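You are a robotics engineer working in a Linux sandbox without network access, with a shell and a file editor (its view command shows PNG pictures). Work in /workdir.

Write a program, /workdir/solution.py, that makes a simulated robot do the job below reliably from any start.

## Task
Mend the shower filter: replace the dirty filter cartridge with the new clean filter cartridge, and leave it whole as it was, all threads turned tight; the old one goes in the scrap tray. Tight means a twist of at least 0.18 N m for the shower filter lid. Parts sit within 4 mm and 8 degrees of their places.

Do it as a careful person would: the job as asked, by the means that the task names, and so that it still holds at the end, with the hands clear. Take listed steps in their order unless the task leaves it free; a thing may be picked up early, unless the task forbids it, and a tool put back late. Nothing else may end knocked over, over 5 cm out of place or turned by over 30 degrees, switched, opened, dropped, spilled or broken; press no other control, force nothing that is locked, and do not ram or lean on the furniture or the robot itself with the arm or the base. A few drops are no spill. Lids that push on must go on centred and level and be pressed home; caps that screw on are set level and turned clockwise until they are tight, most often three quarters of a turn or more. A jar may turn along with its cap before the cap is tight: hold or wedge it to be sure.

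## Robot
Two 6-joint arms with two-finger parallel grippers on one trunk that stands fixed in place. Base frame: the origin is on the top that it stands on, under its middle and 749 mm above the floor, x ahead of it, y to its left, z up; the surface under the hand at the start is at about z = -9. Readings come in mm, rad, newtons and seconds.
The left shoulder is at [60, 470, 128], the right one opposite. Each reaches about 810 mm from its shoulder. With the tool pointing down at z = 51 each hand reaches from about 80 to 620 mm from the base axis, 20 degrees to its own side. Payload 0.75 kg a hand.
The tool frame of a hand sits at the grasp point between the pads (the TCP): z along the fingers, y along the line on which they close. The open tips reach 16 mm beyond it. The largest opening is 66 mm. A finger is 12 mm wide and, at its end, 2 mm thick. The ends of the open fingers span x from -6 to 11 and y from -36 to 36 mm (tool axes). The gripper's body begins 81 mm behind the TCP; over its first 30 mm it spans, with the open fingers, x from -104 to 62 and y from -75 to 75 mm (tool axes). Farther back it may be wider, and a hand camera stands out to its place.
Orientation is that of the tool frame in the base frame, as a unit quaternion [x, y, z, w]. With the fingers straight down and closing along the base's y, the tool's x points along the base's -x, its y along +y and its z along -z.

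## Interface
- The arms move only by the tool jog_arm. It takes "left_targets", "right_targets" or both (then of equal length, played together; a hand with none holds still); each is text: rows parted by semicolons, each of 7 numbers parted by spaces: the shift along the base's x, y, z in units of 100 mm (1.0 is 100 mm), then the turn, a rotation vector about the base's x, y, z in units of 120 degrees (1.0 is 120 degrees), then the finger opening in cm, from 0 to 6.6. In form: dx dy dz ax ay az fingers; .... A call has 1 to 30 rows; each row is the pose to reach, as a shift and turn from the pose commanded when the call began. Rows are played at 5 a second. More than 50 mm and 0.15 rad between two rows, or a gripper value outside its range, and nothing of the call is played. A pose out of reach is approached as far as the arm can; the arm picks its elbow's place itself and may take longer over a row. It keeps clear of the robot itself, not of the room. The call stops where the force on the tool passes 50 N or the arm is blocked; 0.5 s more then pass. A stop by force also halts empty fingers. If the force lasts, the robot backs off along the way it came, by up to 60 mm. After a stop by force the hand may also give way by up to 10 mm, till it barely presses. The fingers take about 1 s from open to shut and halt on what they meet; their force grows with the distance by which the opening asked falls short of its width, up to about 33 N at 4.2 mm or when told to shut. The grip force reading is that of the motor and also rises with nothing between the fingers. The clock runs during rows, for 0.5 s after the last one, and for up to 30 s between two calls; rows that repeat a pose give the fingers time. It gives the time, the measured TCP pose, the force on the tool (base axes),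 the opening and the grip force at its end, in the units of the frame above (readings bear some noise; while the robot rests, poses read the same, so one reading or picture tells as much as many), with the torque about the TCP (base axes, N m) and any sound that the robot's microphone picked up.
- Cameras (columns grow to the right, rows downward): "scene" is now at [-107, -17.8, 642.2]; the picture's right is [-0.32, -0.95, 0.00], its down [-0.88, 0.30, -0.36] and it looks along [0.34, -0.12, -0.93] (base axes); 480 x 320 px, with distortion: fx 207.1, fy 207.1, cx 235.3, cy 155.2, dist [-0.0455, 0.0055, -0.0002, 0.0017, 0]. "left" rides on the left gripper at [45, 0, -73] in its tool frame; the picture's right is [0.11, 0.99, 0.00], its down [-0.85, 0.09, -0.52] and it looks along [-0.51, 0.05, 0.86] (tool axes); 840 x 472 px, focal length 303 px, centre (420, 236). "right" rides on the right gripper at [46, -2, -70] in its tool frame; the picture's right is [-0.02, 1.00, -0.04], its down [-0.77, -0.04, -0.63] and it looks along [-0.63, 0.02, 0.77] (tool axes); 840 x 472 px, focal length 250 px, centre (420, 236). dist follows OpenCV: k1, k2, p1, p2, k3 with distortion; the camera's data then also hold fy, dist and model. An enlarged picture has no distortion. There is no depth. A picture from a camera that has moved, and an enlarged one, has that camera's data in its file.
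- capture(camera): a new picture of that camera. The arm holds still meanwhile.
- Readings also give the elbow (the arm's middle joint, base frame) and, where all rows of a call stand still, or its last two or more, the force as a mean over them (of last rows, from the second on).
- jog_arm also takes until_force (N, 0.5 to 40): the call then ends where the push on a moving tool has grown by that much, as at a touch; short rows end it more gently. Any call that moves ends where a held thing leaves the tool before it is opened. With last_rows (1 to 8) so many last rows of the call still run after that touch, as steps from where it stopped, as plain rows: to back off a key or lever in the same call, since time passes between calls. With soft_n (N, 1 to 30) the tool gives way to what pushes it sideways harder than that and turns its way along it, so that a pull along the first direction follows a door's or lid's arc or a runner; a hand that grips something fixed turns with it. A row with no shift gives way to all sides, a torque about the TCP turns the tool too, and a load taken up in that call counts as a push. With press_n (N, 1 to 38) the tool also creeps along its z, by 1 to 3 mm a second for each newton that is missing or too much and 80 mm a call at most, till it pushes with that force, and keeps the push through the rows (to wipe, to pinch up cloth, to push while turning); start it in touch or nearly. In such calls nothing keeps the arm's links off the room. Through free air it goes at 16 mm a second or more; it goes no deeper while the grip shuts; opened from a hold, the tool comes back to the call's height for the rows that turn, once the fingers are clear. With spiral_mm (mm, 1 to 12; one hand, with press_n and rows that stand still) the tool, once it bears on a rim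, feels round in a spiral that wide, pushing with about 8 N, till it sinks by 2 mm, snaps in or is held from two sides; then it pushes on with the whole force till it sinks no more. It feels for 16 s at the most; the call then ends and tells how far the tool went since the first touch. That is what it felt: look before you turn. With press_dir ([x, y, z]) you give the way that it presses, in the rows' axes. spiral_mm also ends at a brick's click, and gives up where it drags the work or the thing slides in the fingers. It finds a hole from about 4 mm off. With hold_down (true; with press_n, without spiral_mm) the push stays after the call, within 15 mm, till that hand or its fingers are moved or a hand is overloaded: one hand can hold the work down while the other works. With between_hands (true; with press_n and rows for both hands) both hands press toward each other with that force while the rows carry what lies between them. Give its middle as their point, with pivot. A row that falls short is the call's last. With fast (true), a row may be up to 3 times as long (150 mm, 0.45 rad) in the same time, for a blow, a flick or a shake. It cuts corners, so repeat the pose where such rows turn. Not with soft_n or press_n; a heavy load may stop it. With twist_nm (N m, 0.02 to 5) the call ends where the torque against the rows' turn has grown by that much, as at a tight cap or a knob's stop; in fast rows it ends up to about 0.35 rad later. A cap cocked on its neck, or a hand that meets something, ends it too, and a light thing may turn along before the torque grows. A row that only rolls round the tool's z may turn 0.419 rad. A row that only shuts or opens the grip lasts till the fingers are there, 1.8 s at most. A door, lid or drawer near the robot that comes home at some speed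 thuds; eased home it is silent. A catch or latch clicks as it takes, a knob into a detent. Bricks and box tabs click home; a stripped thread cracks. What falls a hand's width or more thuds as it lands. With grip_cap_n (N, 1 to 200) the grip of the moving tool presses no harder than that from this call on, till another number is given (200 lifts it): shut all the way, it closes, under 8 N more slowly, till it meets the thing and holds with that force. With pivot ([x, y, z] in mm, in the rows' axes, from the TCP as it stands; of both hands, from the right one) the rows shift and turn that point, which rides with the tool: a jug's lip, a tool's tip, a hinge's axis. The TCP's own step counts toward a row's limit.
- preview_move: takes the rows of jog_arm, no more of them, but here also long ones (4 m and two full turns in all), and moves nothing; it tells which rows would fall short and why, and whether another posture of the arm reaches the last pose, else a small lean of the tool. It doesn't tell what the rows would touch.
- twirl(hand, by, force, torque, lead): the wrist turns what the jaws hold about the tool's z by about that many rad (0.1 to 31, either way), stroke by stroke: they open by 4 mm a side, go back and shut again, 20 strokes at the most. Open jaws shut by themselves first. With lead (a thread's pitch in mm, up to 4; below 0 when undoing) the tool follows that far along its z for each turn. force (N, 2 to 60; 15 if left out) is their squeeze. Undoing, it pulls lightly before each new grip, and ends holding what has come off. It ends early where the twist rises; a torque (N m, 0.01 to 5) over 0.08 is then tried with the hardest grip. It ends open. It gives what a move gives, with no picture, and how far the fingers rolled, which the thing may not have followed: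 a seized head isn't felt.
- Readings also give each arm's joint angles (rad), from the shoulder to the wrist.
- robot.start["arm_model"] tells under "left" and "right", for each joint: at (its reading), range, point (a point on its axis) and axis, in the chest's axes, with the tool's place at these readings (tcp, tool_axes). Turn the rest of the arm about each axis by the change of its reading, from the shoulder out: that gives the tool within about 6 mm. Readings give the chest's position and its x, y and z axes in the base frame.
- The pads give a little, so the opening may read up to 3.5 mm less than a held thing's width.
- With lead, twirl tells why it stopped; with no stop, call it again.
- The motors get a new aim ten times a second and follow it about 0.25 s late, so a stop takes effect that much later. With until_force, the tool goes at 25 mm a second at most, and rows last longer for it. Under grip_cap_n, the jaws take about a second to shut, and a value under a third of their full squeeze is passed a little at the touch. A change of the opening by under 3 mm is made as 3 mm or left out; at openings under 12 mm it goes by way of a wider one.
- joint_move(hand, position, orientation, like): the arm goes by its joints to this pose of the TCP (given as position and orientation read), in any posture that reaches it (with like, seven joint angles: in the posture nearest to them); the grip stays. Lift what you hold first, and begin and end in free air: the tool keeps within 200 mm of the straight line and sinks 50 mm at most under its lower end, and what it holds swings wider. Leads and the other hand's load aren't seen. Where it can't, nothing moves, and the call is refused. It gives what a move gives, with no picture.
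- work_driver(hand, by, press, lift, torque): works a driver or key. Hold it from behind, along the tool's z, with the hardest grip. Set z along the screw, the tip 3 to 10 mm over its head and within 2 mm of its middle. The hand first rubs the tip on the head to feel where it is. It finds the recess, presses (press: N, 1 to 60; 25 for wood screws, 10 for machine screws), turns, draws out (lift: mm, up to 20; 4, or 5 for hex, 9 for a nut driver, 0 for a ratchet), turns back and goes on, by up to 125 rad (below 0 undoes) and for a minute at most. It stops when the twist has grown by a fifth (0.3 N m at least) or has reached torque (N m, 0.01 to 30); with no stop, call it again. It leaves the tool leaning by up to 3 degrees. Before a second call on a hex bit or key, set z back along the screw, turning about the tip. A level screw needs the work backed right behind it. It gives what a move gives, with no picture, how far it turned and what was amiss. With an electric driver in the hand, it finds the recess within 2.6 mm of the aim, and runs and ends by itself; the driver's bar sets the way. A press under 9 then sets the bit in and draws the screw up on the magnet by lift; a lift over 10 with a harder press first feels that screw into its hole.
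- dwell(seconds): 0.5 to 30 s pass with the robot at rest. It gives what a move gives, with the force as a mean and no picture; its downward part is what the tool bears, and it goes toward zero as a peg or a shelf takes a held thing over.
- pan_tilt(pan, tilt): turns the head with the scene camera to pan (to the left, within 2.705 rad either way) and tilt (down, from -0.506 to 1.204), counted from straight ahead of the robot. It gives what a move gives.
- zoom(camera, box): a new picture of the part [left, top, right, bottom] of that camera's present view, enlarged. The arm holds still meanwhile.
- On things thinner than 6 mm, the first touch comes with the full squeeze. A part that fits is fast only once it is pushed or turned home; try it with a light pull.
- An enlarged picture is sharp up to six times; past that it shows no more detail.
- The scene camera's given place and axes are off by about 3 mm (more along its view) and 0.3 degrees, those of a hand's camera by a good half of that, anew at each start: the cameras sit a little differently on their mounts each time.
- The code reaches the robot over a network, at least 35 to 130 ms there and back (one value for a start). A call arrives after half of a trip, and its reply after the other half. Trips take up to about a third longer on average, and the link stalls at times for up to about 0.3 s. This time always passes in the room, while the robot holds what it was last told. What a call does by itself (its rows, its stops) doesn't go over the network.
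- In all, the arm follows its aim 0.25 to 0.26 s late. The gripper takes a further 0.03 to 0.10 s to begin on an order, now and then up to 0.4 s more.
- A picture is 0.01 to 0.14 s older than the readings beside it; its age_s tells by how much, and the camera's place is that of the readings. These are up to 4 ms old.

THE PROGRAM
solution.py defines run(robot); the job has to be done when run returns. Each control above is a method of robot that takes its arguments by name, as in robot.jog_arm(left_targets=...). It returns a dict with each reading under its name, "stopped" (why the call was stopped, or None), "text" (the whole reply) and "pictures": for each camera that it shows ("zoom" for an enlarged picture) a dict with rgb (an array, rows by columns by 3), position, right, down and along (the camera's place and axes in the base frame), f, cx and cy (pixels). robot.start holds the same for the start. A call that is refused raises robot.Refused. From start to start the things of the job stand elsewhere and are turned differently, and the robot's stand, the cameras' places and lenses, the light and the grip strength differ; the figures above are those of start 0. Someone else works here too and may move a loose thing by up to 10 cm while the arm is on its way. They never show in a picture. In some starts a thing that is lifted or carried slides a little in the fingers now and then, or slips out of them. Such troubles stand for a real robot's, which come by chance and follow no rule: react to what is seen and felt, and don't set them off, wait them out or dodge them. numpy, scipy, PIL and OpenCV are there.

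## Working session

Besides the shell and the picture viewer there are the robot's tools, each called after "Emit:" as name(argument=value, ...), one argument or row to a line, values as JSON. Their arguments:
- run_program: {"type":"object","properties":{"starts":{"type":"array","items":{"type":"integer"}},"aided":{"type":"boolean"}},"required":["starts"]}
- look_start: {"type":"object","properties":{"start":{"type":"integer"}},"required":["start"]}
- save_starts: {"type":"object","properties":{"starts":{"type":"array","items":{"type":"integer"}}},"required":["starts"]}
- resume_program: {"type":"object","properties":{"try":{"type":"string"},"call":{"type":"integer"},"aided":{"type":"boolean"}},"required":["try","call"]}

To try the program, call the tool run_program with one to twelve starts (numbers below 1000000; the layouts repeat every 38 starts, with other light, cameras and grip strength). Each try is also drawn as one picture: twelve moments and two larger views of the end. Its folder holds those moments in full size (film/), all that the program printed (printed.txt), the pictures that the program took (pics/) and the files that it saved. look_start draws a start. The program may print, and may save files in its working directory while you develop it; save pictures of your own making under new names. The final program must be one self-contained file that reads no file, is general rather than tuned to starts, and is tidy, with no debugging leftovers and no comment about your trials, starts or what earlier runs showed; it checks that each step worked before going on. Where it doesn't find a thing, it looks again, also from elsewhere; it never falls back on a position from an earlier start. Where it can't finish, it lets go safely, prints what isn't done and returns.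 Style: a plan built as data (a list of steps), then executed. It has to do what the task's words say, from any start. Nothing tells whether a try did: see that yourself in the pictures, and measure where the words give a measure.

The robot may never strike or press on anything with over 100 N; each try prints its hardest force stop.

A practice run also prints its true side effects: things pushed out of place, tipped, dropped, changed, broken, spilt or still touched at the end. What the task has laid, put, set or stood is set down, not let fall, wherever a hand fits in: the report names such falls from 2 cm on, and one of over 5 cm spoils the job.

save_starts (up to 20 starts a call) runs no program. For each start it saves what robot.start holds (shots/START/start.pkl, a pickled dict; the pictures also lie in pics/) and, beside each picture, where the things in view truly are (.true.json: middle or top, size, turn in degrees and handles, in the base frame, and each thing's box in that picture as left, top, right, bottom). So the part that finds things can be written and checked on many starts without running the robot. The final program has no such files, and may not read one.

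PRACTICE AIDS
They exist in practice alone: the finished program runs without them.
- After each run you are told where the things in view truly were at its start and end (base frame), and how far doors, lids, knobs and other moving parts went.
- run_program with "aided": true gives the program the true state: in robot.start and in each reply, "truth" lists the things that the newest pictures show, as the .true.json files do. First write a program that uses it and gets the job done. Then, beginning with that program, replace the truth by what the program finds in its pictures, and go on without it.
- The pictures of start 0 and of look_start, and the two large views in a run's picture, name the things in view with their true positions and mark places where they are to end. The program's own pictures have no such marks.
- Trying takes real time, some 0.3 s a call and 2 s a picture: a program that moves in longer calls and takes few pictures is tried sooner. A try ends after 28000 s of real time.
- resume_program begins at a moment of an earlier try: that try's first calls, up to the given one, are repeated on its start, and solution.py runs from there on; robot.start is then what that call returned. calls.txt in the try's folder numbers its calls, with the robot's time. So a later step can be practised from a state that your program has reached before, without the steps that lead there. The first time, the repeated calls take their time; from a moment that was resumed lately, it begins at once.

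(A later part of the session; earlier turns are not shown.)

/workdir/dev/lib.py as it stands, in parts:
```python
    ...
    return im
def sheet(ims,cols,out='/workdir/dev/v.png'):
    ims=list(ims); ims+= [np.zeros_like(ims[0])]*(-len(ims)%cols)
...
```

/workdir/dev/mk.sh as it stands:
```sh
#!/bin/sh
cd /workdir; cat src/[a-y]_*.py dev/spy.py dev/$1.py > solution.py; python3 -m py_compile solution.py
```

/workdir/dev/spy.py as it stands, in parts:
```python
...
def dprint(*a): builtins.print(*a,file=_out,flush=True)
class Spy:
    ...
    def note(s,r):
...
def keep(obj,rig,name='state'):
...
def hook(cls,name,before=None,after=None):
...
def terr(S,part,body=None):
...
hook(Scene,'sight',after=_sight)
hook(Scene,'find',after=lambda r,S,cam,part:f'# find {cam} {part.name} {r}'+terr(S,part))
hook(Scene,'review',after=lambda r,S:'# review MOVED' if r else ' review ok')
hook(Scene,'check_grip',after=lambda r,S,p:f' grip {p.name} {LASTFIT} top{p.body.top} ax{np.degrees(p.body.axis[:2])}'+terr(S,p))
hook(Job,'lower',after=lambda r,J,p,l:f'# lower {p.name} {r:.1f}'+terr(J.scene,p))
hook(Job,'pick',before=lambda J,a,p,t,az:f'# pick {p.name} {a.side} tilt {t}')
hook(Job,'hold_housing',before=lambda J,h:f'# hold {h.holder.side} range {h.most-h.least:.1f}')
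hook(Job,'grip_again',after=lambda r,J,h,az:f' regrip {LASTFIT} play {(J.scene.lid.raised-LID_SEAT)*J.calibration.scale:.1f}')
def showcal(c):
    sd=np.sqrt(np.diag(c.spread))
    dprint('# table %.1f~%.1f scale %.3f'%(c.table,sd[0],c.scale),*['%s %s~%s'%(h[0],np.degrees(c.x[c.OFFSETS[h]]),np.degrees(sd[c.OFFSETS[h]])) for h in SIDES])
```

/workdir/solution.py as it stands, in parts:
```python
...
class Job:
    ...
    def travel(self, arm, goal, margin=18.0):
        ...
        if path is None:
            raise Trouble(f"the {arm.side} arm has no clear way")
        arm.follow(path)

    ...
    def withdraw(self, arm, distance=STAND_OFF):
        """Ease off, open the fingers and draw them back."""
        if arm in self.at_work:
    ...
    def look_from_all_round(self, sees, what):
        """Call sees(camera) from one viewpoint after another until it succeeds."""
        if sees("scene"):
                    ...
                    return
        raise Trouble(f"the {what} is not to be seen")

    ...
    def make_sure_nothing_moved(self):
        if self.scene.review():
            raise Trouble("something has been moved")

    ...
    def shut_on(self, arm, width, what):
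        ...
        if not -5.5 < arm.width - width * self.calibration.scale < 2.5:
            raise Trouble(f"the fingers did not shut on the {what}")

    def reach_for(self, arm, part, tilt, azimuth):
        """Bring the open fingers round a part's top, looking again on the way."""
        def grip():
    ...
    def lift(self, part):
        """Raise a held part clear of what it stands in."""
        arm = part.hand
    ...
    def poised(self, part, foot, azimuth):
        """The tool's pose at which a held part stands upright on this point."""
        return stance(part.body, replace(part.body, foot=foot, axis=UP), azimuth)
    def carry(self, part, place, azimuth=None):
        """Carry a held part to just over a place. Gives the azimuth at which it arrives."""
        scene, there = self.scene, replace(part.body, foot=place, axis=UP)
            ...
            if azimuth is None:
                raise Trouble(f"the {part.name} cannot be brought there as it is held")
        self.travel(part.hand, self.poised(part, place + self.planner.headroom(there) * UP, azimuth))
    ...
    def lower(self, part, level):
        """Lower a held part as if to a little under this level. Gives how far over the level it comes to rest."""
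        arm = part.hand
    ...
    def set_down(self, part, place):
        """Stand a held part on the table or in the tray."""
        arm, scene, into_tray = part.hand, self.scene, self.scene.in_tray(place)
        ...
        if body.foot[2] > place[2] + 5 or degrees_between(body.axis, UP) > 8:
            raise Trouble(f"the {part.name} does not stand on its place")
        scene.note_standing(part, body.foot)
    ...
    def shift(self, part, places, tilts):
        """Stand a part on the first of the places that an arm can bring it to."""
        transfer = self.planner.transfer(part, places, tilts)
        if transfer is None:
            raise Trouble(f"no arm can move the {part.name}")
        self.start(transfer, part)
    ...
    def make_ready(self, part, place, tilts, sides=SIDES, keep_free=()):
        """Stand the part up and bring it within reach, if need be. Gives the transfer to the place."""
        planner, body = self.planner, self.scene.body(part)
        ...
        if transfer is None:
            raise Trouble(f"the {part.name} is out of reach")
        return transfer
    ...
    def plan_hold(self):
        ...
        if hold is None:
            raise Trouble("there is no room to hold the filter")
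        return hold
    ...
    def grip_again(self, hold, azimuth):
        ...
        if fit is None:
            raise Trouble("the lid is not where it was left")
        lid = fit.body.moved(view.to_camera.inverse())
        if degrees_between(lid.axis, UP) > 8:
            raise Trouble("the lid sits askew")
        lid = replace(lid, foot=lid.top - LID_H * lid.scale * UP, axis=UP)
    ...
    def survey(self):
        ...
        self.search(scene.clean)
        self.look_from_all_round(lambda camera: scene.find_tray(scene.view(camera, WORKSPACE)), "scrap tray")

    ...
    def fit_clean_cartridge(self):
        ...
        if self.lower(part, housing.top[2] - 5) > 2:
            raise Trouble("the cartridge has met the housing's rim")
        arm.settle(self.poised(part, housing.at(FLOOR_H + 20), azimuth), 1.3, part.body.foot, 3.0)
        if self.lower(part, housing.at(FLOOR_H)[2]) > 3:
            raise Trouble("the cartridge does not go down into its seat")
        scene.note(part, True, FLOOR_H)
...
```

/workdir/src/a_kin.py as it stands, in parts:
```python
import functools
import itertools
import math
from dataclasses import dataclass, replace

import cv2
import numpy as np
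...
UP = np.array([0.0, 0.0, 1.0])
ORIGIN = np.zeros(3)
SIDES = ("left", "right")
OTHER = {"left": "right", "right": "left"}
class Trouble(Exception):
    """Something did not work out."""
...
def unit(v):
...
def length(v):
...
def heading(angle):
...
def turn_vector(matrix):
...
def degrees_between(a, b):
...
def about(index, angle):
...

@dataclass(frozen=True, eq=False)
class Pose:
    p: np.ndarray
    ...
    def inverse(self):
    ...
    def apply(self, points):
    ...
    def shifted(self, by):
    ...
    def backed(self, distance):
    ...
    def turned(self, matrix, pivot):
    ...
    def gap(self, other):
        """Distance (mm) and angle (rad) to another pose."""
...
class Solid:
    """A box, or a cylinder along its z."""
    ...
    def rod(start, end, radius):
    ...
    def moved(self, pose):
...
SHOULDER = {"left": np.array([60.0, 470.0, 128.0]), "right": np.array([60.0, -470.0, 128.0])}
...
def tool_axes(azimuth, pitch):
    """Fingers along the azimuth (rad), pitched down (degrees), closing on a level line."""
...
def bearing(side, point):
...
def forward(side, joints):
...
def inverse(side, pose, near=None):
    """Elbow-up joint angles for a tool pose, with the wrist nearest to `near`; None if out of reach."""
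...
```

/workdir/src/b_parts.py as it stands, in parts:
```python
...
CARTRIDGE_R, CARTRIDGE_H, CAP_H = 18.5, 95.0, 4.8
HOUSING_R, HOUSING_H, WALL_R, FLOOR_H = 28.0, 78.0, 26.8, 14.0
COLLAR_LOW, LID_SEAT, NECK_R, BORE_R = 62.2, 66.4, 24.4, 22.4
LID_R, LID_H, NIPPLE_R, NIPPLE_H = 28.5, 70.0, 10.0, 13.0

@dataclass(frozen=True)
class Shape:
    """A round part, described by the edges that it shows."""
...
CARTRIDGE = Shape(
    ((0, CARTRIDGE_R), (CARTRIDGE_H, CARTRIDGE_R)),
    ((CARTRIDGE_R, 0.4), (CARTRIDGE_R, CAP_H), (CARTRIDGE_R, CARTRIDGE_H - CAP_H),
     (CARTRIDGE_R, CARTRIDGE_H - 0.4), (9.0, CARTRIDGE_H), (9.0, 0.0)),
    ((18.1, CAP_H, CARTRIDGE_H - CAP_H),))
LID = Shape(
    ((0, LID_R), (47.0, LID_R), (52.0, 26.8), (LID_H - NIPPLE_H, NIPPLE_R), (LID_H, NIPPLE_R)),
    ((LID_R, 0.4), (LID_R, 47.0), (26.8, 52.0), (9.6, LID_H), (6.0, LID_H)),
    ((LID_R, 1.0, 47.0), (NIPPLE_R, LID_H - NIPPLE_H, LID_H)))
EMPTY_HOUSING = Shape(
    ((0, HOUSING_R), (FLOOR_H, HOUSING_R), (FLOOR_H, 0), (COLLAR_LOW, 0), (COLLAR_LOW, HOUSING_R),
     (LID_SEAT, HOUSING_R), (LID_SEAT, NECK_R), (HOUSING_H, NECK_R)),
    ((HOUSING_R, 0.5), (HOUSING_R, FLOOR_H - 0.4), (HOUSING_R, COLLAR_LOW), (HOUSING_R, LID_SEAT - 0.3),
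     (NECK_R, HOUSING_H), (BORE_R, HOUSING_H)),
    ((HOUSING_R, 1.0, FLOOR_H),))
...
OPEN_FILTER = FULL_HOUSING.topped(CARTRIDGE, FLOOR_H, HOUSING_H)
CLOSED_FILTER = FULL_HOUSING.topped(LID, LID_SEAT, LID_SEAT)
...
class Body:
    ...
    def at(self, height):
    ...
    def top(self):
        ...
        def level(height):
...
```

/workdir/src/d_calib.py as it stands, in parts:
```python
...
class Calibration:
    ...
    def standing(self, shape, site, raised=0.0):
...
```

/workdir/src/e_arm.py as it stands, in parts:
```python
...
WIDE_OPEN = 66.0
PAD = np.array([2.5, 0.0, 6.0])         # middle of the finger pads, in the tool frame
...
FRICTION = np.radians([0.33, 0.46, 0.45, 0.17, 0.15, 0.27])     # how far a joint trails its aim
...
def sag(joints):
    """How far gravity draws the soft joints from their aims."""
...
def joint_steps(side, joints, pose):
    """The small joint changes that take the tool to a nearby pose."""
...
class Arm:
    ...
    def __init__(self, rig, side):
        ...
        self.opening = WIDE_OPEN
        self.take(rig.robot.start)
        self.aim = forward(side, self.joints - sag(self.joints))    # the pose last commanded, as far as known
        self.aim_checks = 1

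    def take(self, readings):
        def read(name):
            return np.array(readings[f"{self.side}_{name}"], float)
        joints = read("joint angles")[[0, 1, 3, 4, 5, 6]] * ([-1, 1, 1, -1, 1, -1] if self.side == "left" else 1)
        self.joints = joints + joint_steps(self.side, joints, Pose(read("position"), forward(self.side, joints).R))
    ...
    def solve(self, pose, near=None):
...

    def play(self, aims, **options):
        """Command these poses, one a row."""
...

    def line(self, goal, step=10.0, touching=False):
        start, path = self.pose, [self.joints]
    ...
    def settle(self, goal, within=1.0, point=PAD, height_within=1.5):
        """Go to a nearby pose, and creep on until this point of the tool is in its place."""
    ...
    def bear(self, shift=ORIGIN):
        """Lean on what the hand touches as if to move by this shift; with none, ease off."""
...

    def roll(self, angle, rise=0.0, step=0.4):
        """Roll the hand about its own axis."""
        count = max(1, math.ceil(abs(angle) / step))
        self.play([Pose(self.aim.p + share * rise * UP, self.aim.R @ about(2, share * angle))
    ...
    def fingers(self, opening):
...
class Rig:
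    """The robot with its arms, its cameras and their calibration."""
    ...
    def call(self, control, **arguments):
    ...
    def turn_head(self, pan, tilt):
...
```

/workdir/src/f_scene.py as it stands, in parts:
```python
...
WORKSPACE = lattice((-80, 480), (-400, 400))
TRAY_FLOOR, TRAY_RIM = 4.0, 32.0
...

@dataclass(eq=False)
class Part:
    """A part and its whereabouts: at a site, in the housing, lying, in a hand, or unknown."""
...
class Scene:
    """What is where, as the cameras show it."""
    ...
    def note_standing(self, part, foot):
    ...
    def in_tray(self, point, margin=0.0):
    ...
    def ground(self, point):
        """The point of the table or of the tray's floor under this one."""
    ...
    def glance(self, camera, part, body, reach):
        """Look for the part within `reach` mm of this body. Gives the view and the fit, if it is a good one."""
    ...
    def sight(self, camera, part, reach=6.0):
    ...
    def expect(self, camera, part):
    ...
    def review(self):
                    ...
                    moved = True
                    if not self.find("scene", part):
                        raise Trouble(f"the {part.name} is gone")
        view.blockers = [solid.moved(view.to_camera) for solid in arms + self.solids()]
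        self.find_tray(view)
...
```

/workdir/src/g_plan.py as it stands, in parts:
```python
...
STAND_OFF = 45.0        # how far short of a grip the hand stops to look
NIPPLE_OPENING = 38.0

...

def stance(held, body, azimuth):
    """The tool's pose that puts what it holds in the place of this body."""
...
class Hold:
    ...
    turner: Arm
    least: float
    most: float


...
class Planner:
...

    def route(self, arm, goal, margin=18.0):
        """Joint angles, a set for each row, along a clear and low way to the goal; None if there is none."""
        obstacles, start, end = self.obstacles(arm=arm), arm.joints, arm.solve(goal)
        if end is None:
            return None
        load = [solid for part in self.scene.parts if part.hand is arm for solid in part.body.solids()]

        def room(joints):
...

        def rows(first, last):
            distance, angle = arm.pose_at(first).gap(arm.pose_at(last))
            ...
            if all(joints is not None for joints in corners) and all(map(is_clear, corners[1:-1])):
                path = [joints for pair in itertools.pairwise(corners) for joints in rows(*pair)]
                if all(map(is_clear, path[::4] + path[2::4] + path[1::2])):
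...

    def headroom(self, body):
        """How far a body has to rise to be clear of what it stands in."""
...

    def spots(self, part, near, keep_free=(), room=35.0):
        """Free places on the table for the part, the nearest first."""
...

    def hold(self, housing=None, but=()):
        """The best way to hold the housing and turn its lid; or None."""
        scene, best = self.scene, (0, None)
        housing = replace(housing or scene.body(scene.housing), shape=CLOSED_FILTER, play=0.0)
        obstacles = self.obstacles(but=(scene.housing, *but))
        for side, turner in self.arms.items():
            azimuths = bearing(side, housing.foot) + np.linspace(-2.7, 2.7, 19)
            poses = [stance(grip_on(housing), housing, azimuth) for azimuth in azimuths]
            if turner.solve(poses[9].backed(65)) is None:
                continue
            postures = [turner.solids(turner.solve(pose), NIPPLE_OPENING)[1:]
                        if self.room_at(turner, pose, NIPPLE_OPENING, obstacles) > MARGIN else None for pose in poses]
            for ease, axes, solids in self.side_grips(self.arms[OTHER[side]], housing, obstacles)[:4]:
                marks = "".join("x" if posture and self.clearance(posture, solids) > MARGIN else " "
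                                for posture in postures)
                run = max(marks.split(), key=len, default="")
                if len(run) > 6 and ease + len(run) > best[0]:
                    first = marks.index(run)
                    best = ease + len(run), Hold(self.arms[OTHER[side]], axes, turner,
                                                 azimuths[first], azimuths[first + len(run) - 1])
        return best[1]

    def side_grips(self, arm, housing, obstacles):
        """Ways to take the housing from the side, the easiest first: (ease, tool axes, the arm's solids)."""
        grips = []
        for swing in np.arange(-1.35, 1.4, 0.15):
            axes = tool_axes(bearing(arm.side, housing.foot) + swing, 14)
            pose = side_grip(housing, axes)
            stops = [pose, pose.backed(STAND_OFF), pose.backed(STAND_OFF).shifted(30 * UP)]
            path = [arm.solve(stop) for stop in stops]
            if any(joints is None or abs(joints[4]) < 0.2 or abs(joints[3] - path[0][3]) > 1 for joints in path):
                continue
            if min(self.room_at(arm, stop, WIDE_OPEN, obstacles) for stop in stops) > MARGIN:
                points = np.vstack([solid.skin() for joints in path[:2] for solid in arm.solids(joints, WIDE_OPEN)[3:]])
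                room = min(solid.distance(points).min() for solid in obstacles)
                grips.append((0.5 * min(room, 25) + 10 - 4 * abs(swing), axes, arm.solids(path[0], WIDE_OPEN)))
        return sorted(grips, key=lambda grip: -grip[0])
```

```bash
cd /workdir && python3 - <<'EOF'
import re
def sub(path, old, new):
    s=open(path).read(); assert s.count(old)==1,(path,old[:50],s.count(old)); open(path,'w').write(s.replace(old,new))
def cut(path, a, b, new):
    s=open(path).read(); i=s.index(a); j=s.index(b,i) if b else len(s); open(path,'w').write(s[:i]+new+s[j:])
open('dev/ed.py','w').write('''def sub(path, old, new):
    path='/workdir/'+path; s=open(path).read(); assert s.count(old)==1,(path,old[:50],s.count(old)); open(path,'w').write(s.replace(old,new))
def cut(path, a, b, new):
    path='/workdir/'+path; s=open(path).read(); i=s.index(a); j=s.index(b,i) if b else len(s); open(path,'w').write(s[:i]+new+s[j:])
''')
sub('src/a_kin.py','import functools\n','import collections\nimport contextlib\nimport functools\n')
sub('src/a_kin.py','from dataclasses import dataclass, replace\n','from dataclasses import dataclass, replace\nfrom typing import Callable\n')
p='src/e_arm.py'
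sub(p,'''        self.take(rig.robot.start)
        self.aim = forward(side, self.joints - sag(self.joints))    # the pose last commanded, as far as known
        self.aim_checks = 1
''','''        self.signs = np.array([-1, 1, 1, -1, 1, -1]) if side == "left" else 1
        self.take(rig.robot.start)
        self.aim = forward(side, self.joints)   # the pose last commanded
        self.trim = np.zeros(6)                 # learnt: the lead that the joints need besides friction and sag
''')
sub(p,'''* ([-1, 1, 1, -1, 1, -1] if self.side == "left" else 1)''','* self.signs')
cut(p,'    def play(self','    def line(','''    def order(self, aim, control, **arguments):
        reply = self.rig.call(control, **arguments)
        hindrance = reply["stopped"] or next((key for key in reply if "out of reach" in key), None)
        self.aim = forward(self.side, self.joints) if hindrance else aim
        if hindrance:
            raise Trouble(f"the {self.side} arm was held up: {hindrance}")

    def play(self, aims):
        """Command these poses, one a row."""
        for first in range(0, len(aims), 30):
            rows = aims[first:first + 30]
            numbers = [(*(aim.p - self.aim.p) / 100, *np.degrees(turn_vector(aim.R @ self.aim.R.T)) / 120,
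                        self.opening / 10) for aim in rows]
            text = ";".join(" ".join(f"{v:.6f}" for v in row) for row in numbers)
            self.order(rows[-1], "jog_arm", **{f"{self.side}_targets": text})

    def aim_for(self, joints, slack):
        return forward(self.side, joints + slack - sag(joints) + self.trim)

    def retrim(self, slack):
        """Learn from where a move through free air has ended."""
        lead = joint_steps(self.side, self.joints, self.aim) + sag(self.joints) - self.trim
        excess = lead - np.where(np.abs(slack) < FRICTION, np.clip(lead, -FRICTION, FRICTION), slack)
        self.trim = np.clip(self.trim + 0.35 * np.clip(excess, -0.012, 0.012), -0.015, 0.015)

    def glide(self, joints):
        """Go to a posture by the joints."""
        slack = np.clip(8 * (joints - self.joints), -FRICTION, FRICTION)
        aim = self.aim_for(joints, slack)
        self.order(aim, "joint_move", hand=self.side, position=aim.p.tolist(),
                   orientation=Rotation.from_matrix(aim.R).as_quat().tolist(),
                   like=np.insert(joints * self.signs, 2, 0).tolist())
        self.retrim(slack)

    def follow(self, path, touching=False):
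        """Go through joint angles, one set a row, leading each joint by its friction and sag."""
        previous, slack, aims = self.joints, np.zeros(6), []
        moves = np.abs(np.array(path) - previous).max(0) > 0.001
        for joints in path:
            slack = np.clip(slack + 8 * (joints - previous) * moves, -FRICTION, FRICTION)
            aims.append(self.aim_for(joints, slack))
            previous = joints
        self.play(aims + aims[-1:])
        if not touching:
            self.retrim(slack)

''')
sub(p,'def roll(self, angle, rise=0.0, step=0.4):','def roll(self, angle, rise=0.0):')
sub(p,'math.ceil(abs(angle) / step))','math.ceil(abs(angle) / 0.4))')

p='src/g_plan.py'
cut(p,'NIPPLE_OPENING = 38.0','def stance','''WIDE_BITE = 23.0        # how much lower the fingers are on the lid's wall than on its nipple


def grip_width(shape):
    return 2 * {CARTRIDGE: CARTRIDGE_R, OPEN_FILTER: NECK_R}.get(shape, NIPPLE_R)


def opening_for(shape):
    return min(WIDE_OPEN, grip_width(shape) + 20)


def grip_on(body, tilt=0.0):
    """How a body sits in the tool's frame when it is taken at its top, the fingers tilted by so many degrees."""
    bite = {CARTRIDGE: 23 if body.axis[2] > 0.5 else 52, OPEN_FILTER: 41}.get(body.shape, 11) * body.scale
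    sin, cos = math.sin(math.radians(tilt)), math.cos(math.radians(tilt))
    axis = np.array([-sin, 0, -cos])
    depth = bite - 10 * cos - 7 * abs(sin)
    return replace(body, foot=PAD - axis * (length(body.top - body.foot) - depth), axis=axis)


''')
cut(p,'@dataclass\nclass Hold','@dataclass\nclass Transfer','''def lid_grip(lid, azimuth, wide=False):
    return stance(grip_on(lid), lid, azimuth).backed(-WIDE_BITE * wide)


@dataclass
class Hold:
    """One hand holds the housing from the side; the other turns the lid from above, between two azimuths,
    by its nipple or, for more twist, with a wide grip on its wall."""
    holder: Arm
    axes: np.ndarray
    turner: Arm
    least: float = 0.0
    most: float = 0.0
    wide: bool = False


''')
cut(p,'    def route(','        obstacles, start','''    def route(self, arm, goal, margin=18.0):
        """The postures to pass on a clear and low way to the goal; None if there is none."""
''')
cut(p,'        def rows(','        ends = ','''        def divided(corners, step):
            return [joints for a, b in itertools.pairwise(corners)
                    for joints in np.linspace(a, b, 2 + int(length((b - a) * [2, 2, 2, 1, 1, 0.5]) / step))[1:]]

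''')
cut(p,'                path = [joints for pair','        return None\n\n    @static','''                path = divided(corners, 0.1)
                if all(map(is_clear, path[::4] + path[2::4] + path[1::2])):
                    return divided(corners, 1.5)
''')
cut(p,'    def headroom','    def spots','''    def is_on_housing(self, body):
        housing = self.scene.housing
        return (body.shape in (CARTRIDGE, LID) and housing.known
                and length((body.foot - self.scene.body(housing).foot)[:2]) < 25)

    def headroom(self, body):
        """How far a body has to rise to be clear of what it stands in."""
        rim = self.calibration.table + TRAY_RIM * self.scene.in_tray(body.foot)
        if self.is_on_housing(body):
            rim = self.scene.body(self.scene.housing).at((EMPTY_HOUSING if body.shape is CARTRIDGE else OPEN_FILTER).height)[2]
        return max(0.0, rim + 14 + body.radius * length(body.axis[:2]) - body.foot[2])

    def azimuths(self, arm, part, held, body, also=(), among=None):
        """Yields the azimuths at which the arm, with this grip, can take or leave the part in the place of the body."""
        but = (part, self.scene.housing) if self.is_on_housing(body) else (part,)
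        obstacles = self.obstacles(but) + list(also)
        if body.axis[2] < 0.5:
            among = math.atan2(body.axis[1], body.axis[0]) + np.array([0, math.pi])
        elif among is None:
            among = bearing(arm.side, body.foot) + 0.35 * np.array(sorted(range(-9, 10), key=abs))
        rise = (self.headroom(body) + 8) * UP
        for azimuth in among:
            pose = stance(held, body, azimuth)
            if all(self.room_at(arm, stop, opening_for(body.shape), obstacles) > MARGIN
                   for stop in (pose.shifted(rise), pose, pose.backed(STAND_OFF))) and abs(arm.solve(pose)[4]) > 0.2:
                yield azimuth

    def arrival(self, part, place):
        """An azimuth at which a held part can be stood on the place; or None. The filter is never turned."""
        arm, closing = part.hand, part.hand.pose.R[:, 1]
        among = [math.atan2(-closing[0], closing[1])] if part is self.scene.housing else None
        return next(self.azimuths(arm, part, part.body, replace(part.body, foot=place, axis=UP),
                                  self.arms[OTHER[arm.side]].solids(), among), None)

    def transfer(self, part, places, tilts, start=None, sides=SIDES, keep_free=()):
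        """The first way to bring the part to one of the places with a single grip; or None."""
        start, keeps_azimuth = start or self.scene.body(part), part is self.scene.housing

        @functools.cache
        def takes(side, tilt):
            return list(itertools.islice(self.azimuths(self.arms[side], part, grip_on(start, tilt), start, keep_free),
                                         None if keeps_azimuth else 1))

        sides = sorted(sides, key=lambda side: length(start.foot - SHOULDER[side]))
        for tilt, side, place in itertools.product(tilts, sides, places):
            if takes(side, tilt):
                for azimuth in self.azimuths(self.arms[side], part, grip_on(start, tilt), replace(start, foot=place, axis=UP),
                                             among=takes(side, tilt) if keeps_azimuth else None):
                    return Transfer(self.arms[side], tilt, azimuth if keeps_azimuth else takes(side, tilt)[0], place)
        return None

''')
cut(p,'    def hold(','    def side_grips','''    def hold(self, housing=None, but=()):
        """The best way to hold the housing and turn its lid; or None."""
        housing = replace(housing or self.scene.body(self.scene.housing), shape=CLOSED_FILTER, play=0.0)
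        obstacles, options = self.obstacles(but=(self.scene.housing, *but)), []
        for side, turner in self.arms.items():
            if turner.solve(lid_grip(housing, bearing(side, housing.foot)).backed(65)) is not None:
                holder, postures = self.arms[OTHER[side]], self.lid_postures(turner, housing, obstacles, False)
                for ease, axes, solids in self.side_grips(holder, housing, obstacles)[:4]:
                    least, most = self.sweep(postures, solids)
                    if most - least > 1.7:
                        options.append((ease + 3.3 * (most - least), Hold(holder, axes, turner, least, most)))
        return max(options, key=lambda option: option[0], default=(0, None))[1]

    def widened(self, hold):
        """The same hold with a wide grip on the lid, if there is room for that."""
        housing = replace(self.scene.body(self.scene.housing), play=0.0)
        postures = self.lid_postures(hold.turner, housing, self.obstacles(but=(self.scene.housing,)), True)
        least, most = self.sweep(postures, hold.holder.solids())
        return replace(hold, least=least, most=most, wide=True) if most - least > 0.5 else hold

    def lid_postures(self, arm, housing, obstacles, wide):
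        """For azimuths all round: the arm's solids as it grips the lid, or None where it can't."""
        opening, postures = WIDE_OPEN if wide else opening_for(LID), {}
        for azimuth in bearing(arm.side, housing.foot) + np.linspace(-2.7, 2.7, 19):
            pose = lid_grip(housing, azimuth, wide)
            fits = self.room_at(arm, pose, opening, obstacles) > MARGIN
            postures[azimuth] = arm.solids(arm.solve(pose), opening)[1:] if fits else None
        return postures

    def sweep(self, postures, holder):
        """The ends of the longest run of azimuths that keep clear of the holding arm's solids."""
        def is_clear(azimuth):
            return postures[azimuth] is not None and self.clearance(postures[azimuth], holder) > MARGIN

        run = max((list(run) for clear, run in itertools.groupby(postures, is_clear) if clear), key=len, default=[0])
        return run[0], run[-1]

''')
sub(p,'''    least: float = 0.0
    most: float = 0.0
''','''    least: float
    most: float
''')
sub('src/b_parts.py','@dataclass(frozen=True)\nclass Shape','@dataclass(frozen=True, eq=False)\nclass Shape')
EOF
cat > src/h_job.py <<'EOF'
# ----------------------------------------------------------------- handling

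TILTS = (0, 15, 30, 45)                     # of the fingers against a standing part, in degrees
LYING_TILTS = (-50, -60, -40, -70, 60, 70)


class Handler:
    """Moves the arms about, and parts from place to place."""

    def __init__(self, robot):
        self.rig = Rig(robot)
        self.arms, self.calibration = self.rig.arms, self.rig.calibration
        self.scene = Scene(self.rig)
        self.planner = Planner(self.scene)
        self.at_work = []       # the arms whose fingers are round a part

    # -- moving

    def travel(self, arm, goal, margin=18.0):
        path = self.planner.route(arm, goal, margin) or self.planner.route(arm, goal, margin / 2)
        if path is None:
            raise Trouble(f"the {arm.side} arm has no clear way")
        for joints in path:
            arm.glide(joints)

    @staticmethod
    def rest_pose(arm):
        return Pose(SHOULDER[arm.side] + [210, 0, 150], tool_axes(0, 90))

    def park(self, arm):
        self.withdraw(arm)
        if arm.pose.gap(self.rest_pose(arm))[0] > 40:
            self.travel(arm, self.rest_pose(arm))

    def release(self, arm):
        if arm.opening == 0:
            arm.fingers(float(np.clip(arm.width + 20, opening_for(LID), WIDE_OPEN)))

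    def withdraw(self, arm, distance=STAND_OFF):
        """Ease off, open the fingers and draw them back."""
        if arm in self.at_work:
            arm.bear()
            self.release(arm)
            self.at_work.remove(arm)
            arm.line(arm.pose.backed(distance), step=8.0)

    # -- looking

    def look_from_all_round(self, sees, what):
        """Call sees(camera) from one viewpoint after another until it succeeds."""
        if sees("scene"):
            return
        for arm, swing in itertools.product(self.arms.values(), (0.5, 1.0)):
            azimuth = -swing * np.sign(SHOULDER[arm.side][1])
            lookout = Pose(SHOULDER[arm.side] + 330 * heading(azimuth) + 130 * UP, tool_axes(azimuth, 75))
            if self.planner.route(arm, lookout):
                self.travel(arm, lookout)
                seen = sees(arm.side)
                self.park(arm)
                if seen or sees("scene"):
                    return
        raise Trouble(f"the {what} is not to be seen")

    def find_missing_parts(self):
        for part in self.scene.parts:
            if not part.known:
                self.look_from_all_round(functools.partial(self.scene.find, part=part), part.name)

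    def make_sure_nothing_moved(self):
        if self.scene.review():
            raise Trouble("something has been moved")

    # -- taking and leaving

    def shut_on(self, arm, width, what):
        arm.fingers(0.0)
        if not -5.5 < arm.width - width * self.calibration.scale < 2.5:
            raise Trouble(f"the fingers did not shut on the {what}")

    def reach_for(self, arm, part, tilt, azimuth):
        """Bring the open fingers round a part's top, looking again on the way."""
        def grip():
            body = self.scene.body(part)
            return stance(grip_on(body, tilt), body, azimuth)

        arm.fingers(opening_for(part.shape))
        self.travel(arm, grip().backed(STAND_OFF))
        self.make_sure_nothing_moved()
        self.scene.expect(arm.side, part)
        arm.settle(grip().backed(STAND_OFF - 15), 1.5, height_within=3.0)
        self.scene.expect(arm.side, part)
        self.at_work.append(arm)
        arm.settle(grip())

    def lift(self, part):
        """Raise a held part clear of what it stands in."""
        arm = part.hand
        arm.line(arm.pose.shifted(self.planner.headroom(self.scene.body(part)) * UP), step=6.0)
        self.scene.check_grip(part)

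    def pick(self, part, transfer):
        arm, other = transfer.arm, self.arms[OTHER[transfer.arm.side]]
        if other not in self.at_work:
            self.park(other)
        self.reach_for(arm, part, transfer.tilt, transfer.azimuth)
        self.shut_on(arm, grip_width(part.shape), part.name)
        body = self.scene.body(part).moved(arm.pose.inverse())
        self.scene.note(part, body=replace(body, foot=body.foot * [1, 0, 1], axis=unit(body.axis * [1, 0, 1])), hand=arm)
        self.lift(part)

    @staticmethod
    def poised(part, foot, azimuth):
        """The tool's pose at which a held part stands upright on this point."""
        return stance(part.body, replace(part.body, foot=foot, axis=UP), azimuth)

    def carry(self, part, place, azimuth=None):
        """Carry a held part to just over a place. Gives the azimuth at which it arrives."""
        azimuth = self.planner.arrival(part, place) if azimuth is None else azimuth
        if azimuth is None:
            raise Trouble(f"the {part.name} cannot be brought there as it is held")
        rise = self.planner.headroom(replace(part.body, foot=place, axis=UP))
        self.travel(part.hand, self.poised(part, place + rise * UP, azimuth))
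        self.scene.check_grip(part)
        self.make_sure_nothing_moved()
        return azimuth

    def lower(self, part, level):
        """Lower a held part as if to a little under this level. Gives how far over the level it comes to rest."""
        part.hand.bear((level - 6 - self.scene.body(part).foot[2]) * UP)
        return self.scene.body(part).foot[2] - level

    def set_down(self, part, place):
        """Stand a held part on the table or in the tray."""
        arm, scene = part.hand, self.scene
        azimuth = self.carry(part, place)
        arm.settle(self.poised(part, place + 8 * UP, azimuth), 1.5, part.body.foot, 3.0)
        if self.lower(part, place[2]) < -3:
            self.lower(part, place[2] - 5)
        scene.check_grip(part)
        body = scene.body(part)
        if body.foot[2] > place[2] + 5 or degrees_between(body.axis, UP) > 8:
            raise Trouble(f"the {part.name} does not stand on its place")
        scene.note_standing(part, body.foot)
        self.withdraw(arm)
        scene.expect(arm.side, part)

    def set_aside(self, part, keep_free=()):
        """Stand a held part on the nearest free spot."""
        for spot in self.planner.spots(part, self.scene.body(part).foot, keep_free):
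            if self.planner.arrival(part, spot) is not None:
                return self.set_down(part, spot)
        raise Trouble(f"there is no free spot for the {part.name}")

    def shift(self, part, places, tilts):
        """Stand a part on the first of the places that an arm can bring it to."""
        transfer = self.planner.transfer(part, places, tilts if self.scene.body(part).axis[2] > 0.5 else LYING_TILTS)
        if transfer is None:
            raise Trouble(f"no arm can move the {part.name}")
        self.pick(part, transfer)
        self.set_down(part, transfer.place)

    def make_ready(self, part, place, tilts, sides=SIDES, keep_free=()):
        """Stand the part up and bring it within reach, if need be. Gives the transfer to the place."""
        def transfer(start):
            return self.planner.transfer(part, [place], tilts, start, sides, keep_free) if start.axis[2] > 0.5 else None

        body = self.scene.body(part)
        if transfer(body) is None:
            spots = (spot for spot in self.planner.spots(part, (body.foot + place) / 2, keep_free)[:150:3]
                     if transfer(replace(body, foot=spot, axis=UP)))
            self.shift(part, list(itertools.islice(spots, 25)), TILTS)
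        found = transfer(self.scene.body(part))
        if found is None:
            raise Trouble(f"the {part.name} is out of reach")
        return found


EOF
cat > src/i_repair.py <<'EOF'
# -------------------------------------------------------------- the repair

THREAD_PITCH, THREAD_TURNS = 2.0, 3.6
TIGHT_TWIST = 0.18      # N m
FULL_TURN = 2 * math.pi


class Repair(Handler):
    """The steps of the repair, and the skills that the lid's thread calls for."""

    def __init__(self, robot):
        super().__init__(robot)
        self.calibrated = []    # the sides that are
        self.hold = None        # how the housing is being held
        self.home = None        # the site where the filter stood before it was moved for room
        self.idle_twists = []   # what the wrist reads as it turns in free air
        self.slippery = False   # the fingers have slipped on the lid's nipple
        self.tight = False
        self.inspected = False

    # -- holding and turning

    def holder_room(self, hold):
        grip = side_grip(self.scene.body(self.scene.housing), hold.axes)
        postures = [hold.holder.solve(pose) for pose in (grip, grip.backed(STAND_OFF))]
        return [solid for joints in postures if joints is not None for solid in hold.holder.solids(joints, WIDE_OPEN)]

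    def make_room(self):
        """Move a loose part, or else the filter, so that both hands can get at the filter."""
        scene, planner, housing = self.scene, self.planner, self.scene.body(self.scene.housing)
        for part in (scene.clean, scene.lid):
            hold = None if part.fitted else planner.hold(but=(part,))
            if hold:
                return self.shift(part, planner.spots(part, scene.body(part).foot, self.holder_room(hold))[:40], TILTS)
        spots = (spot for spot in planner.spots(scene.housing, housing.foot, room=15)
                 if all(planner.hold(replace(housing, foot=spot + 8 * heading(angle))) for angle in (0, 2.1, 4.2)))
        self.home = self.home or scene.housing.site
        self.shift(scene.housing, list(itertools.islice(spots, 3)), (0,))

    def plan_hold(self):
        hold = self.hold or self.planner.hold()
        if hold is None:
            self.make_room()
            hold = self.planner.hold()
        if hold is None:
            raise Trouble("there is no room to hold the filter")
        return hold

    def hold_housing(self, hold):
        arm, scene = hold.holder, self.scene

        def grip():
            return side_grip(scene.body(scene.housing), hold.axes)

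        if self.hold:
            return
        self.park(hold.turner)
        arm.fingers(WIDE_OPEN)
        self.travel(arm, grip().backed(STAND_OFF).shifted(30 * UP))
        self.make_sure_nothing_moved()
        scene.expect(arm.side, scene.housing)
        arm.settle(grip().backed(STAND_OFF - 5), 1.5, height_within=2.5)
        scene.expect(arm.side, scene.housing)
        self.at_work.append(arm)
        arm.settle(grip(), 1.3)
        self.shut_on(arm, 2 * WALL_R, "housing")
        arm.bear(-3 * UP)
        self.hold = hold
        scene.note_standing(scene.housing, scene.body(scene.housing).foot)
        scene.expect(arm.side, scene.housing)

    def release_housing(self):
        arm, scene, self.hold = self.hold.holder, self.scene, None
        self.withdraw(arm)
        scene.note_standing(scene.housing, scene.body(scene.housing).foot)
        scene.expect(arm.side, scene.housing)

    def roll_to(self, arm, azimuth):
        """The roll that takes the hand, over the lid, to this azimuth."""
        joints = arm.solve(lid_grip(self.scene.body(self.scene.lid), azimuth))
        if joints is None:
            raise Trouble("the lid is out of reach")
        return joints[5] - arm.joints[5]

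    def grip_lid(self, hold, azimuth):
        """Grip the lid on the housing anew, at this azimuth."""
        arm, scene = hold.turner, self.scene
        lid = scene.body(scene.lid)
        if arm in self.at_work:
            gripped = arm.pose.apply(PAD)
            self.withdraw(arm, max(lid.top[2] - gripped[2], 0) + 16)
            arm.fingers(opening_for(LID))
            arm.roll(self.roll_to(arm, azimuth))
            self.idle_twists.append(abs(arm.twist))
            lid = replace(lid, foot=np.r_[gripped[:2], lid.foot[2]])
        else:
            arm.fingers(opening_for(LID))
            self.travel(arm, lid_grip(lid, azimuth).backed(STAND_OFF))
            scene.expect(arm.side, scene.lid)
            lid = scene.body(scene.lid)
            arm.line(lid_grip(lid, azimuth).backed(18))
        view, fit = scene.glance(arm.side, scene.housing, lid, 8.0)
        if fit is None:
            raise Trouble("the lid is not where it was left")
        lid = fit.body.moved(view.to_camera.inverse())
        if degrees_between(lid.axis, UP) > 8:
            scene.note(scene.lid, body=lid)
            raise Trouble("the lid sits askew")
        lid = replace(lid, foot=lid.top - LID_H * lid.scale * UP, axis=UP)
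        scene.lid.raised = (lid.foot[2] - self.calibration.table) / lid.scale
        self.at_work.append(arm)
        arm.settle(lid_grip(lid, azimuth), 0.7 if hold.wide else 1.0)
        if hold.wide:
            arm.fingers(WIDE_OPEN)
            arm.settle(lid_grip(lid, azimuth, True), 2.0)
        self.shut_on(arm, 2 * (LID_R if hold.wide else NIPPLE_R), "lid")

    def twist(self, arm):
        """The clockwise twist that the hand puts on the lid, without the wrist's own friction."""
        return arm.twist - np.mean([0.1, *self.idle_twists])

    def stroke(self, hold, azimuth):
        """Turn the gripped lid along its thread, to this azimuth or till it will not go further down.
        Gives the turns made."""
        arm, lid = hold.turner, self.scene.body(self.scene.lid)
        angle = self.roll_to(arm, azimuth)
        centring = (lid.top - arm.pose.apply(PAD)) * [1, 1, 0]
        arm.bear(0.5 * centring + (0.5 if angle < 0 else -2.5) * UP)
        pieces = max(1, math.ceil(angle / (0.04 if hold.wide else 0.8)))
        for count in range(1, pieces + 1):
            arm.roll(angle / pieces, -THREAD_PITCH * angle / pieces / FULL_TURN)
            if self.twist(arm) > 1.15 * TIGHT_TWIST:
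                break
        return abs(angle) * count / pieces / FULL_TURN

    def resists(self, hold):
        """Turn the gripped lid on in short steps; tells whether it holds out against more than the twist asked."""
        hard = 0
        for _ in range(16 if hold.wide else 8):
            hold.turner.roll(0.025 if hold.wide else 0.07)
            hard += self.twist(hold.turner) > (1.8 if hold.wide else 1.3) * TIGHT_TWIST
            if hold.wide and hard == 3:
                break
        return hard >= 3

    def comes_off(self, arm):
        """Try the gripped lid with a light pull."""
        start = arm.pose
        arm.bear(12 * UP)
        if arm.pose.p[2] > start.p[2] + 8:
            return True
        arm.line(start, touching=True)
        return False

    def unscrew(self, hold):
        """Turn the lid off its thread and lift it."""
        lid, first = self.scene.lid, self.planner.widened(hold) if self.slippery else hold
        self.grip_lid(first, first.least)
        stuck_below = min(lid.raised + 1, LID_SEAT + 4)
        turns = self.stroke(first, first.most)
        while turns < THREAD_TURNS or not self.comes_off(hold.turner):
            self.grip_lid(hold, hold.least)
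            if turns > THREAD_TURNS + 2 or turns > 1.3 and lid.raised < stuck_below:
                self.slippery = True
                raise Trouble("the lid does not come off")
            turns += self.stroke(hold, hold.most)
        self.scene.note(lid, body=grip_on(self.scene.body(lid)), hand=hold.turner)
        self.lift(lid)

    # -- the steps

    def survey(self):
        scene = self.scene
        for arm in self.arms.values():
            arm.glide(arm.solve(self.rest_pose(arm)))
        self.rig.turn_head(0.0, 1.2)
        scene.map_table(scene.view("scene", WORKSPACE))
        self.find_missing_parts()
        self.look_from_all_round(lambda camera: scene.find_tray(scene.view(camera, WORKSPACE)), "scrap tray")

    def calibrate(self):
        """Look at the filter with each hand from several postures."""
        scene = self.scene
        for side in SIDES[len(self.calibrated):]:
            arm, looks = self.arms[side], 0
            for pitch, swing, roll in ((50, 0, 0), (45, 0.6, 0), (45, -0.6, 0), (85, 0, -1.3), (65, 0, 1.3),
                                       (45, 0, -1.3), (40, 0, 1.3), (30, 0.5, 0), (30, -0.5, 0), (30, 0, 0)):
                middle = scene.body(scene.housing).middle
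                pose = Pose(middle, tool_axes(bearing(side, middle) + swing, pitch) @ about(2, roll))
                pose = pose.backed(135 if looks else 200)
                if looks < 5 and self.planner.room_at(arm, pose, WIDE_OPEN, self.planner.obstacles(arm=arm)) > 25:
                    self.travel(arm, pose, 30.0)
                    self.make_sure_nothing_moved()
                    looks += scene.sight(side, scene.housing)
            self.park(arm)
            if not looks:
                raise Trouble(f"the {side} camera has not seen the filter")
            self.calibrated.append(side)

    def take_lid_off(self):
        lid, hold = self.scene.lid, self.plan_hold()
        self.hold_housing(hold)
        if lid.fitted:
            self.unscrew(hold)
        else:
            self.pick(lid, Transfer(hold.turner, 0, (hold.least + hold.most) / 2, None))
        self.set_aside(lid, self.holder_room(hold))
        self.release_housing()

    def scrap_dirty_cartridge(self):
        scene = self.scene
        transfer = self.make_ready(scene.dirty, scene.ground(scene.tray.pose.p), TILTS)
        self.pick(scene.dirty, transfer)
        self.set_down(scene.dirty, transfer.place)

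    def fit_clean_cartridge(self):
        scene, part = self.scene, self.scene.clean
        transfer = self.make_ready(part, scene.body(scene.housing).at(FLOOR_H), TILTS)
        self.pick(part, transfer)
        arm, azimuth = transfer.arm, self.carry(part, transfer.place)
        scene.expect(arm.side, scene.housing)
        housing = scene.body(scene.housing)
        arm.settle(self.poised(part, housing.top + 6 * UP, azimuth), 1.0, part.body.foot, 2.5)
        if self.lower(part, housing.top[2] - 5) > 2:
            raise Trouble("the cartridge has met the housing's rim")
        arm.settle(self.poised(part, housing.at(FLOOR_H + 20), azimuth), 1.3, part.body.foot, 3.0)
        scene.check_grip(part)
        if self.lower(part, housing.at(FLOOR_H)[2]) > 3:
            raise Trouble("the cartridge does not go down into its seat")
        scene.note(part, True, FLOOR_H)
        self.withdraw(arm)
        scene.expect(arm.side, scene.housing)

    def put_lid_on(self):
        scene, hold = self.scene, self.plan_hold()
        arm, lid = hold.turner, scene.lid
        transfer = self.make_ready(lid, scene.body(scene.housing).at(HOUSING_H), (0,), (arm.side,),
                                   self.holder_room(hold))
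        self.hold_housing(hold)
        self.pick(lid, transfer)
        rim = scene.body(scene.housing).at(HOUSING_H)
        self.carry(lid, rim, hold.most)
        for offset in [ORIGIN] + [1.8 * heading(angle) for angle in range(6)]:
            arm.settle(self.poised(lid, rim + offset + 4 * UP, hold.most), 0.6, lid.body.foot, 2.0)
            self.lower(lid, rim[2] - 5)
            scene.check_grip(lid)
            if scene.body(lid).foot[2] < rim[2] - 2.5:
                return scene.note(lid, True, HOUSING_H - 4.5)
        raise Trouble("the lid does not go over the housing's neck")

    def tighten_lid(self):
        lid, hold = self.scene.lid, self.plan_hold()
        self.hold_housing(hold)
        arm, turns, turns_when_down = hold.turner, 0.0, 0.0
        if self.slippery and lid.raised < LID_SEAT + 1:
            hold = self.planner.widened(hold)
        if arm not in self.at_work:
            self.grip_lid(hold, hold.most)
        while True:
            made = self.stroke(hold, hold.least)
            turns, turns_when_down = turns + made, turns_when_down + made * (lid.raised < LID_SEAT + 1.5)
            stiff = self.twist(arm) > TIGHT_TWIST
            self.grip_lid(hold, hold.most)
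            if stiff and self.resists(hold):
                break
            if turns_when_down > 1.5 or turns > THREAD_TURNS + 4:
                self.slippery = True
                raise Trouble("the lid does not come tight")
        self.release(arm)
        self.withdraw(arm)
        self.release_housing()
        if lid.raised > LID_SEAT + 1.5:
            self.take_lid_off()
            raise Trouble("the lid had jammed short of its seat")
        self.tight = True

    def put_filter_back(self):
        scene = self.scene
        home = self.calibration.standing(CLOSED_FILTER, self.home)
        if self.planner.clearance([Solid.rod(home.at(10), home.top, home.radius)],
                                  scene.solids(but=(scene.housing,)) + [scene.tray]) > 0:
            self.shift(scene.housing, [home.foot], (0,))
        self.home = None

    def inspect(self):
        self.clear_hands()
        self.scene.review()
        self.scene.expect("scene", self.scene.housing)
        self.inspected = True

    def lid_is_off(self):
        return not self.planner.is_on_housing(self.scene.body(self.scene.lid))

    def dirty_is_scrapped(self):
        body = self.scene.body(self.scene.dirty)
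        return self.scene.in_tray(body.foot) and self.scene.in_tray(body.middle)

    # -- getting over troubles

    def empty_hands(self):
        for part in self.scene.parts:
            if part.hand:
                self.lift(part)
                self.set_aside(part)

    def clear_hands(self):
        self.hold = None
        for arm in self.at_work[::-1]:
            self.withdraw(arm)
        for arm in sorted(self.arms.values(), key=lambda arm: -arm.pose.p[2]):
            self.park(arm)

    def recover(self):
        """Bring the hands to rest, empty, and find out where everything is."""
        if self.scene.tray is not None:
            self.empty_hands()
            self.clear_hands()
            self.scene.review()
            self.find_missing_parts()

    def ground_load(self):
        """Lower what is still held until it rests on whatever is under it."""
        for part in self.scene.parts:
            if part.hand:
                for _ in range(25):
                    if self.lower(part, self.scene.body(part).foot[2] - 6) > 0:
                        break
                self.scene.note(part)

    def give_up(self):
        for action in (self.empty_hands, self.ground_load, self.clear_hands):
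            with contextlib.suppress(Trouble):
                action()


EOF
cat > src/y_run.py <<'EOF'
# ---------------------------------------------------------------- the plan

TRIES = 8       # for each step


@dataclass(frozen=True)
class Step:
    aim: str
    act: Callable
    is_done: Callable


PLAN = [
    Step("find the filter, the clean cartridge and the scrap tray", Repair.survey,
         lambda job: job.scene.tray is not None),
    Step("calibrate both arms on the filter", Repair.calibrate,
         lambda job: len(job.calibrated) == len(SIDES)),
    Step("unscrew the lid and stand it aside", Repair.take_lid_off,
         lambda job: job.lid_is_off() or job.scene.clean.fitted and job.scene.lid.fitted),
    Step("put the dirty cartridge in the scrap tray", Repair.scrap_dirty_cartridge,
         Repair.dirty_is_scrapped),
    Step("seat the clean cartridge in the housing", Repair.fit_clean_cartridge,
         lambda job: job.scene.clean.fitted),
    Step("set the lid level on its thread", Repair.put_lid_on,
         lambda job: job.scene.lid.fitted),
    Step("turn the lid tight", Repair.tighten_lid,
         lambda job: job.tight),
    Step("stand the filter back where it was", Repair.put_filter_back,
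         lambda job: job.home is None),
    Step("clear the hands and look the work over", Repair.inspect,
         lambda job: job.inspected),
]


def run(robot):
    """Work on the first step that isn't done, until all are or one has failed too often."""
    job, tries = Repair(robot), collections.Counter()
    step, troubled = PLAN[0], False
    while tries[step] < TRIES:
        try:
            if troubled:
                job.recover()
            step, troubled = next((step for step in PLAN if not step.is_done(job)), None), False
            if step is None:
                print("Done: the clean cartridge is in, the lid is tight and the dirty cartridge is in the tray.")
                return
            step.act(job)
        except Trouble as trouble:
            print(f"While trying to {step.aim}: {trouble}.")
            troubled = True
        tries[step] += 1
    job.give_up()
    print("Not done: " + "; ".join(left.aim for left in PLAN[PLAN.index(step):]) + ".")
EOF
cat > dev/full.py <<'EOF'
def print(*a): dprint('#!',*a)
def _wrap(st):
    def act(job):
        global JOB; JOB=job
        dprint('## ',st.act.__name__,SPY.n,SPY.last['t']); keep(job,job.rig,'s%d'%SPY.n); st.act(job)
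        if st.act.__name__ in('calibrate','put_lid_on'): showcal(job.calibration)
    return Step(st.aim,act,st.is_done)
PLAN=[_wrap(s) for s in PLAN]
_run=run
def run(robot):
    robot=Spy(robot)
    try: _run(robot)
    except Exception: dprint('#! CRASH',traceback.format_exc()[-900:].replace('\n','\n#'))
    dprint('#= calls',robot.n,'t',robot.last['t'],'cpu %.0f'%__import__('time').process_time())
EOF
python3 - <<'EOF'
import sys; sys.path.insert(0,'/workdir/dev')
from ed import *
cut('dev/spy.py',"hook(Scene,'find'","def showcal","""hook(Scene,'find',after=lambda r,S,cam,part:f'# find {cam} {part.name} {r}'+terr(S,part))
hook(Scene,'review',after=lambda r,S:'# review MOVED' if r else ' review ok')
hook(Scene,'check_grip',after=lambda r,S,p:f' grip {p.name} {LASTFIT} top{p.body.top} ax{np.degrees(p.body.axis[:2])}'+terr(S,p))
hook(Handler,'lower',after=lambda r,J,p,l:f'# lower {p.name} {r:.1f}'+terr(J.scene,p))
hook(Handler,'pick',before=lambda J,p,t:f'# pick {p.name} {t.arm.side} tilt {t.tilt}')
hook(Repair,'hold_housing',before=lambda J,h:f'# hold {h.holder.side} range {h.most-h.least:.1f}')
hook(Repair,'grip_lid',after=lambda r,J,h,az:f' regrip {LASTFIT} play {(J.scene.lid.raised-LID_SEAT)*J.calibration.scale:.1f}')
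hook(Repair,'comes_off',after=lambda r,J,a:f'# comes_off {r}')
hook(Repair,'release_housing',after=lambda r,J:f'# released {LASTFIT}')
TW=[]; _tw=Repair.twist
def _t(s,a): r=_tw(s,a); TW.append(int(100*r)); return r
Repair.twist=_t
def _res(r,J,h): o=f'# resists {r} wide {h.wide} idle {np.mean(J.idle_twists):.2f} {TW}'; TW.clear(); return o
hook(Repair,'resists',after=_res)
""")
cut('src/f_scene.py','''                    if not self.find("scene", part):
                        raise''','        view.blockers = [solid.moved(view.to_camera) for solid in arms + self.solids()]','''                    self.find("scene", part)
''')
EOF
dev/mk.sh full
```

```text
(no output)
```

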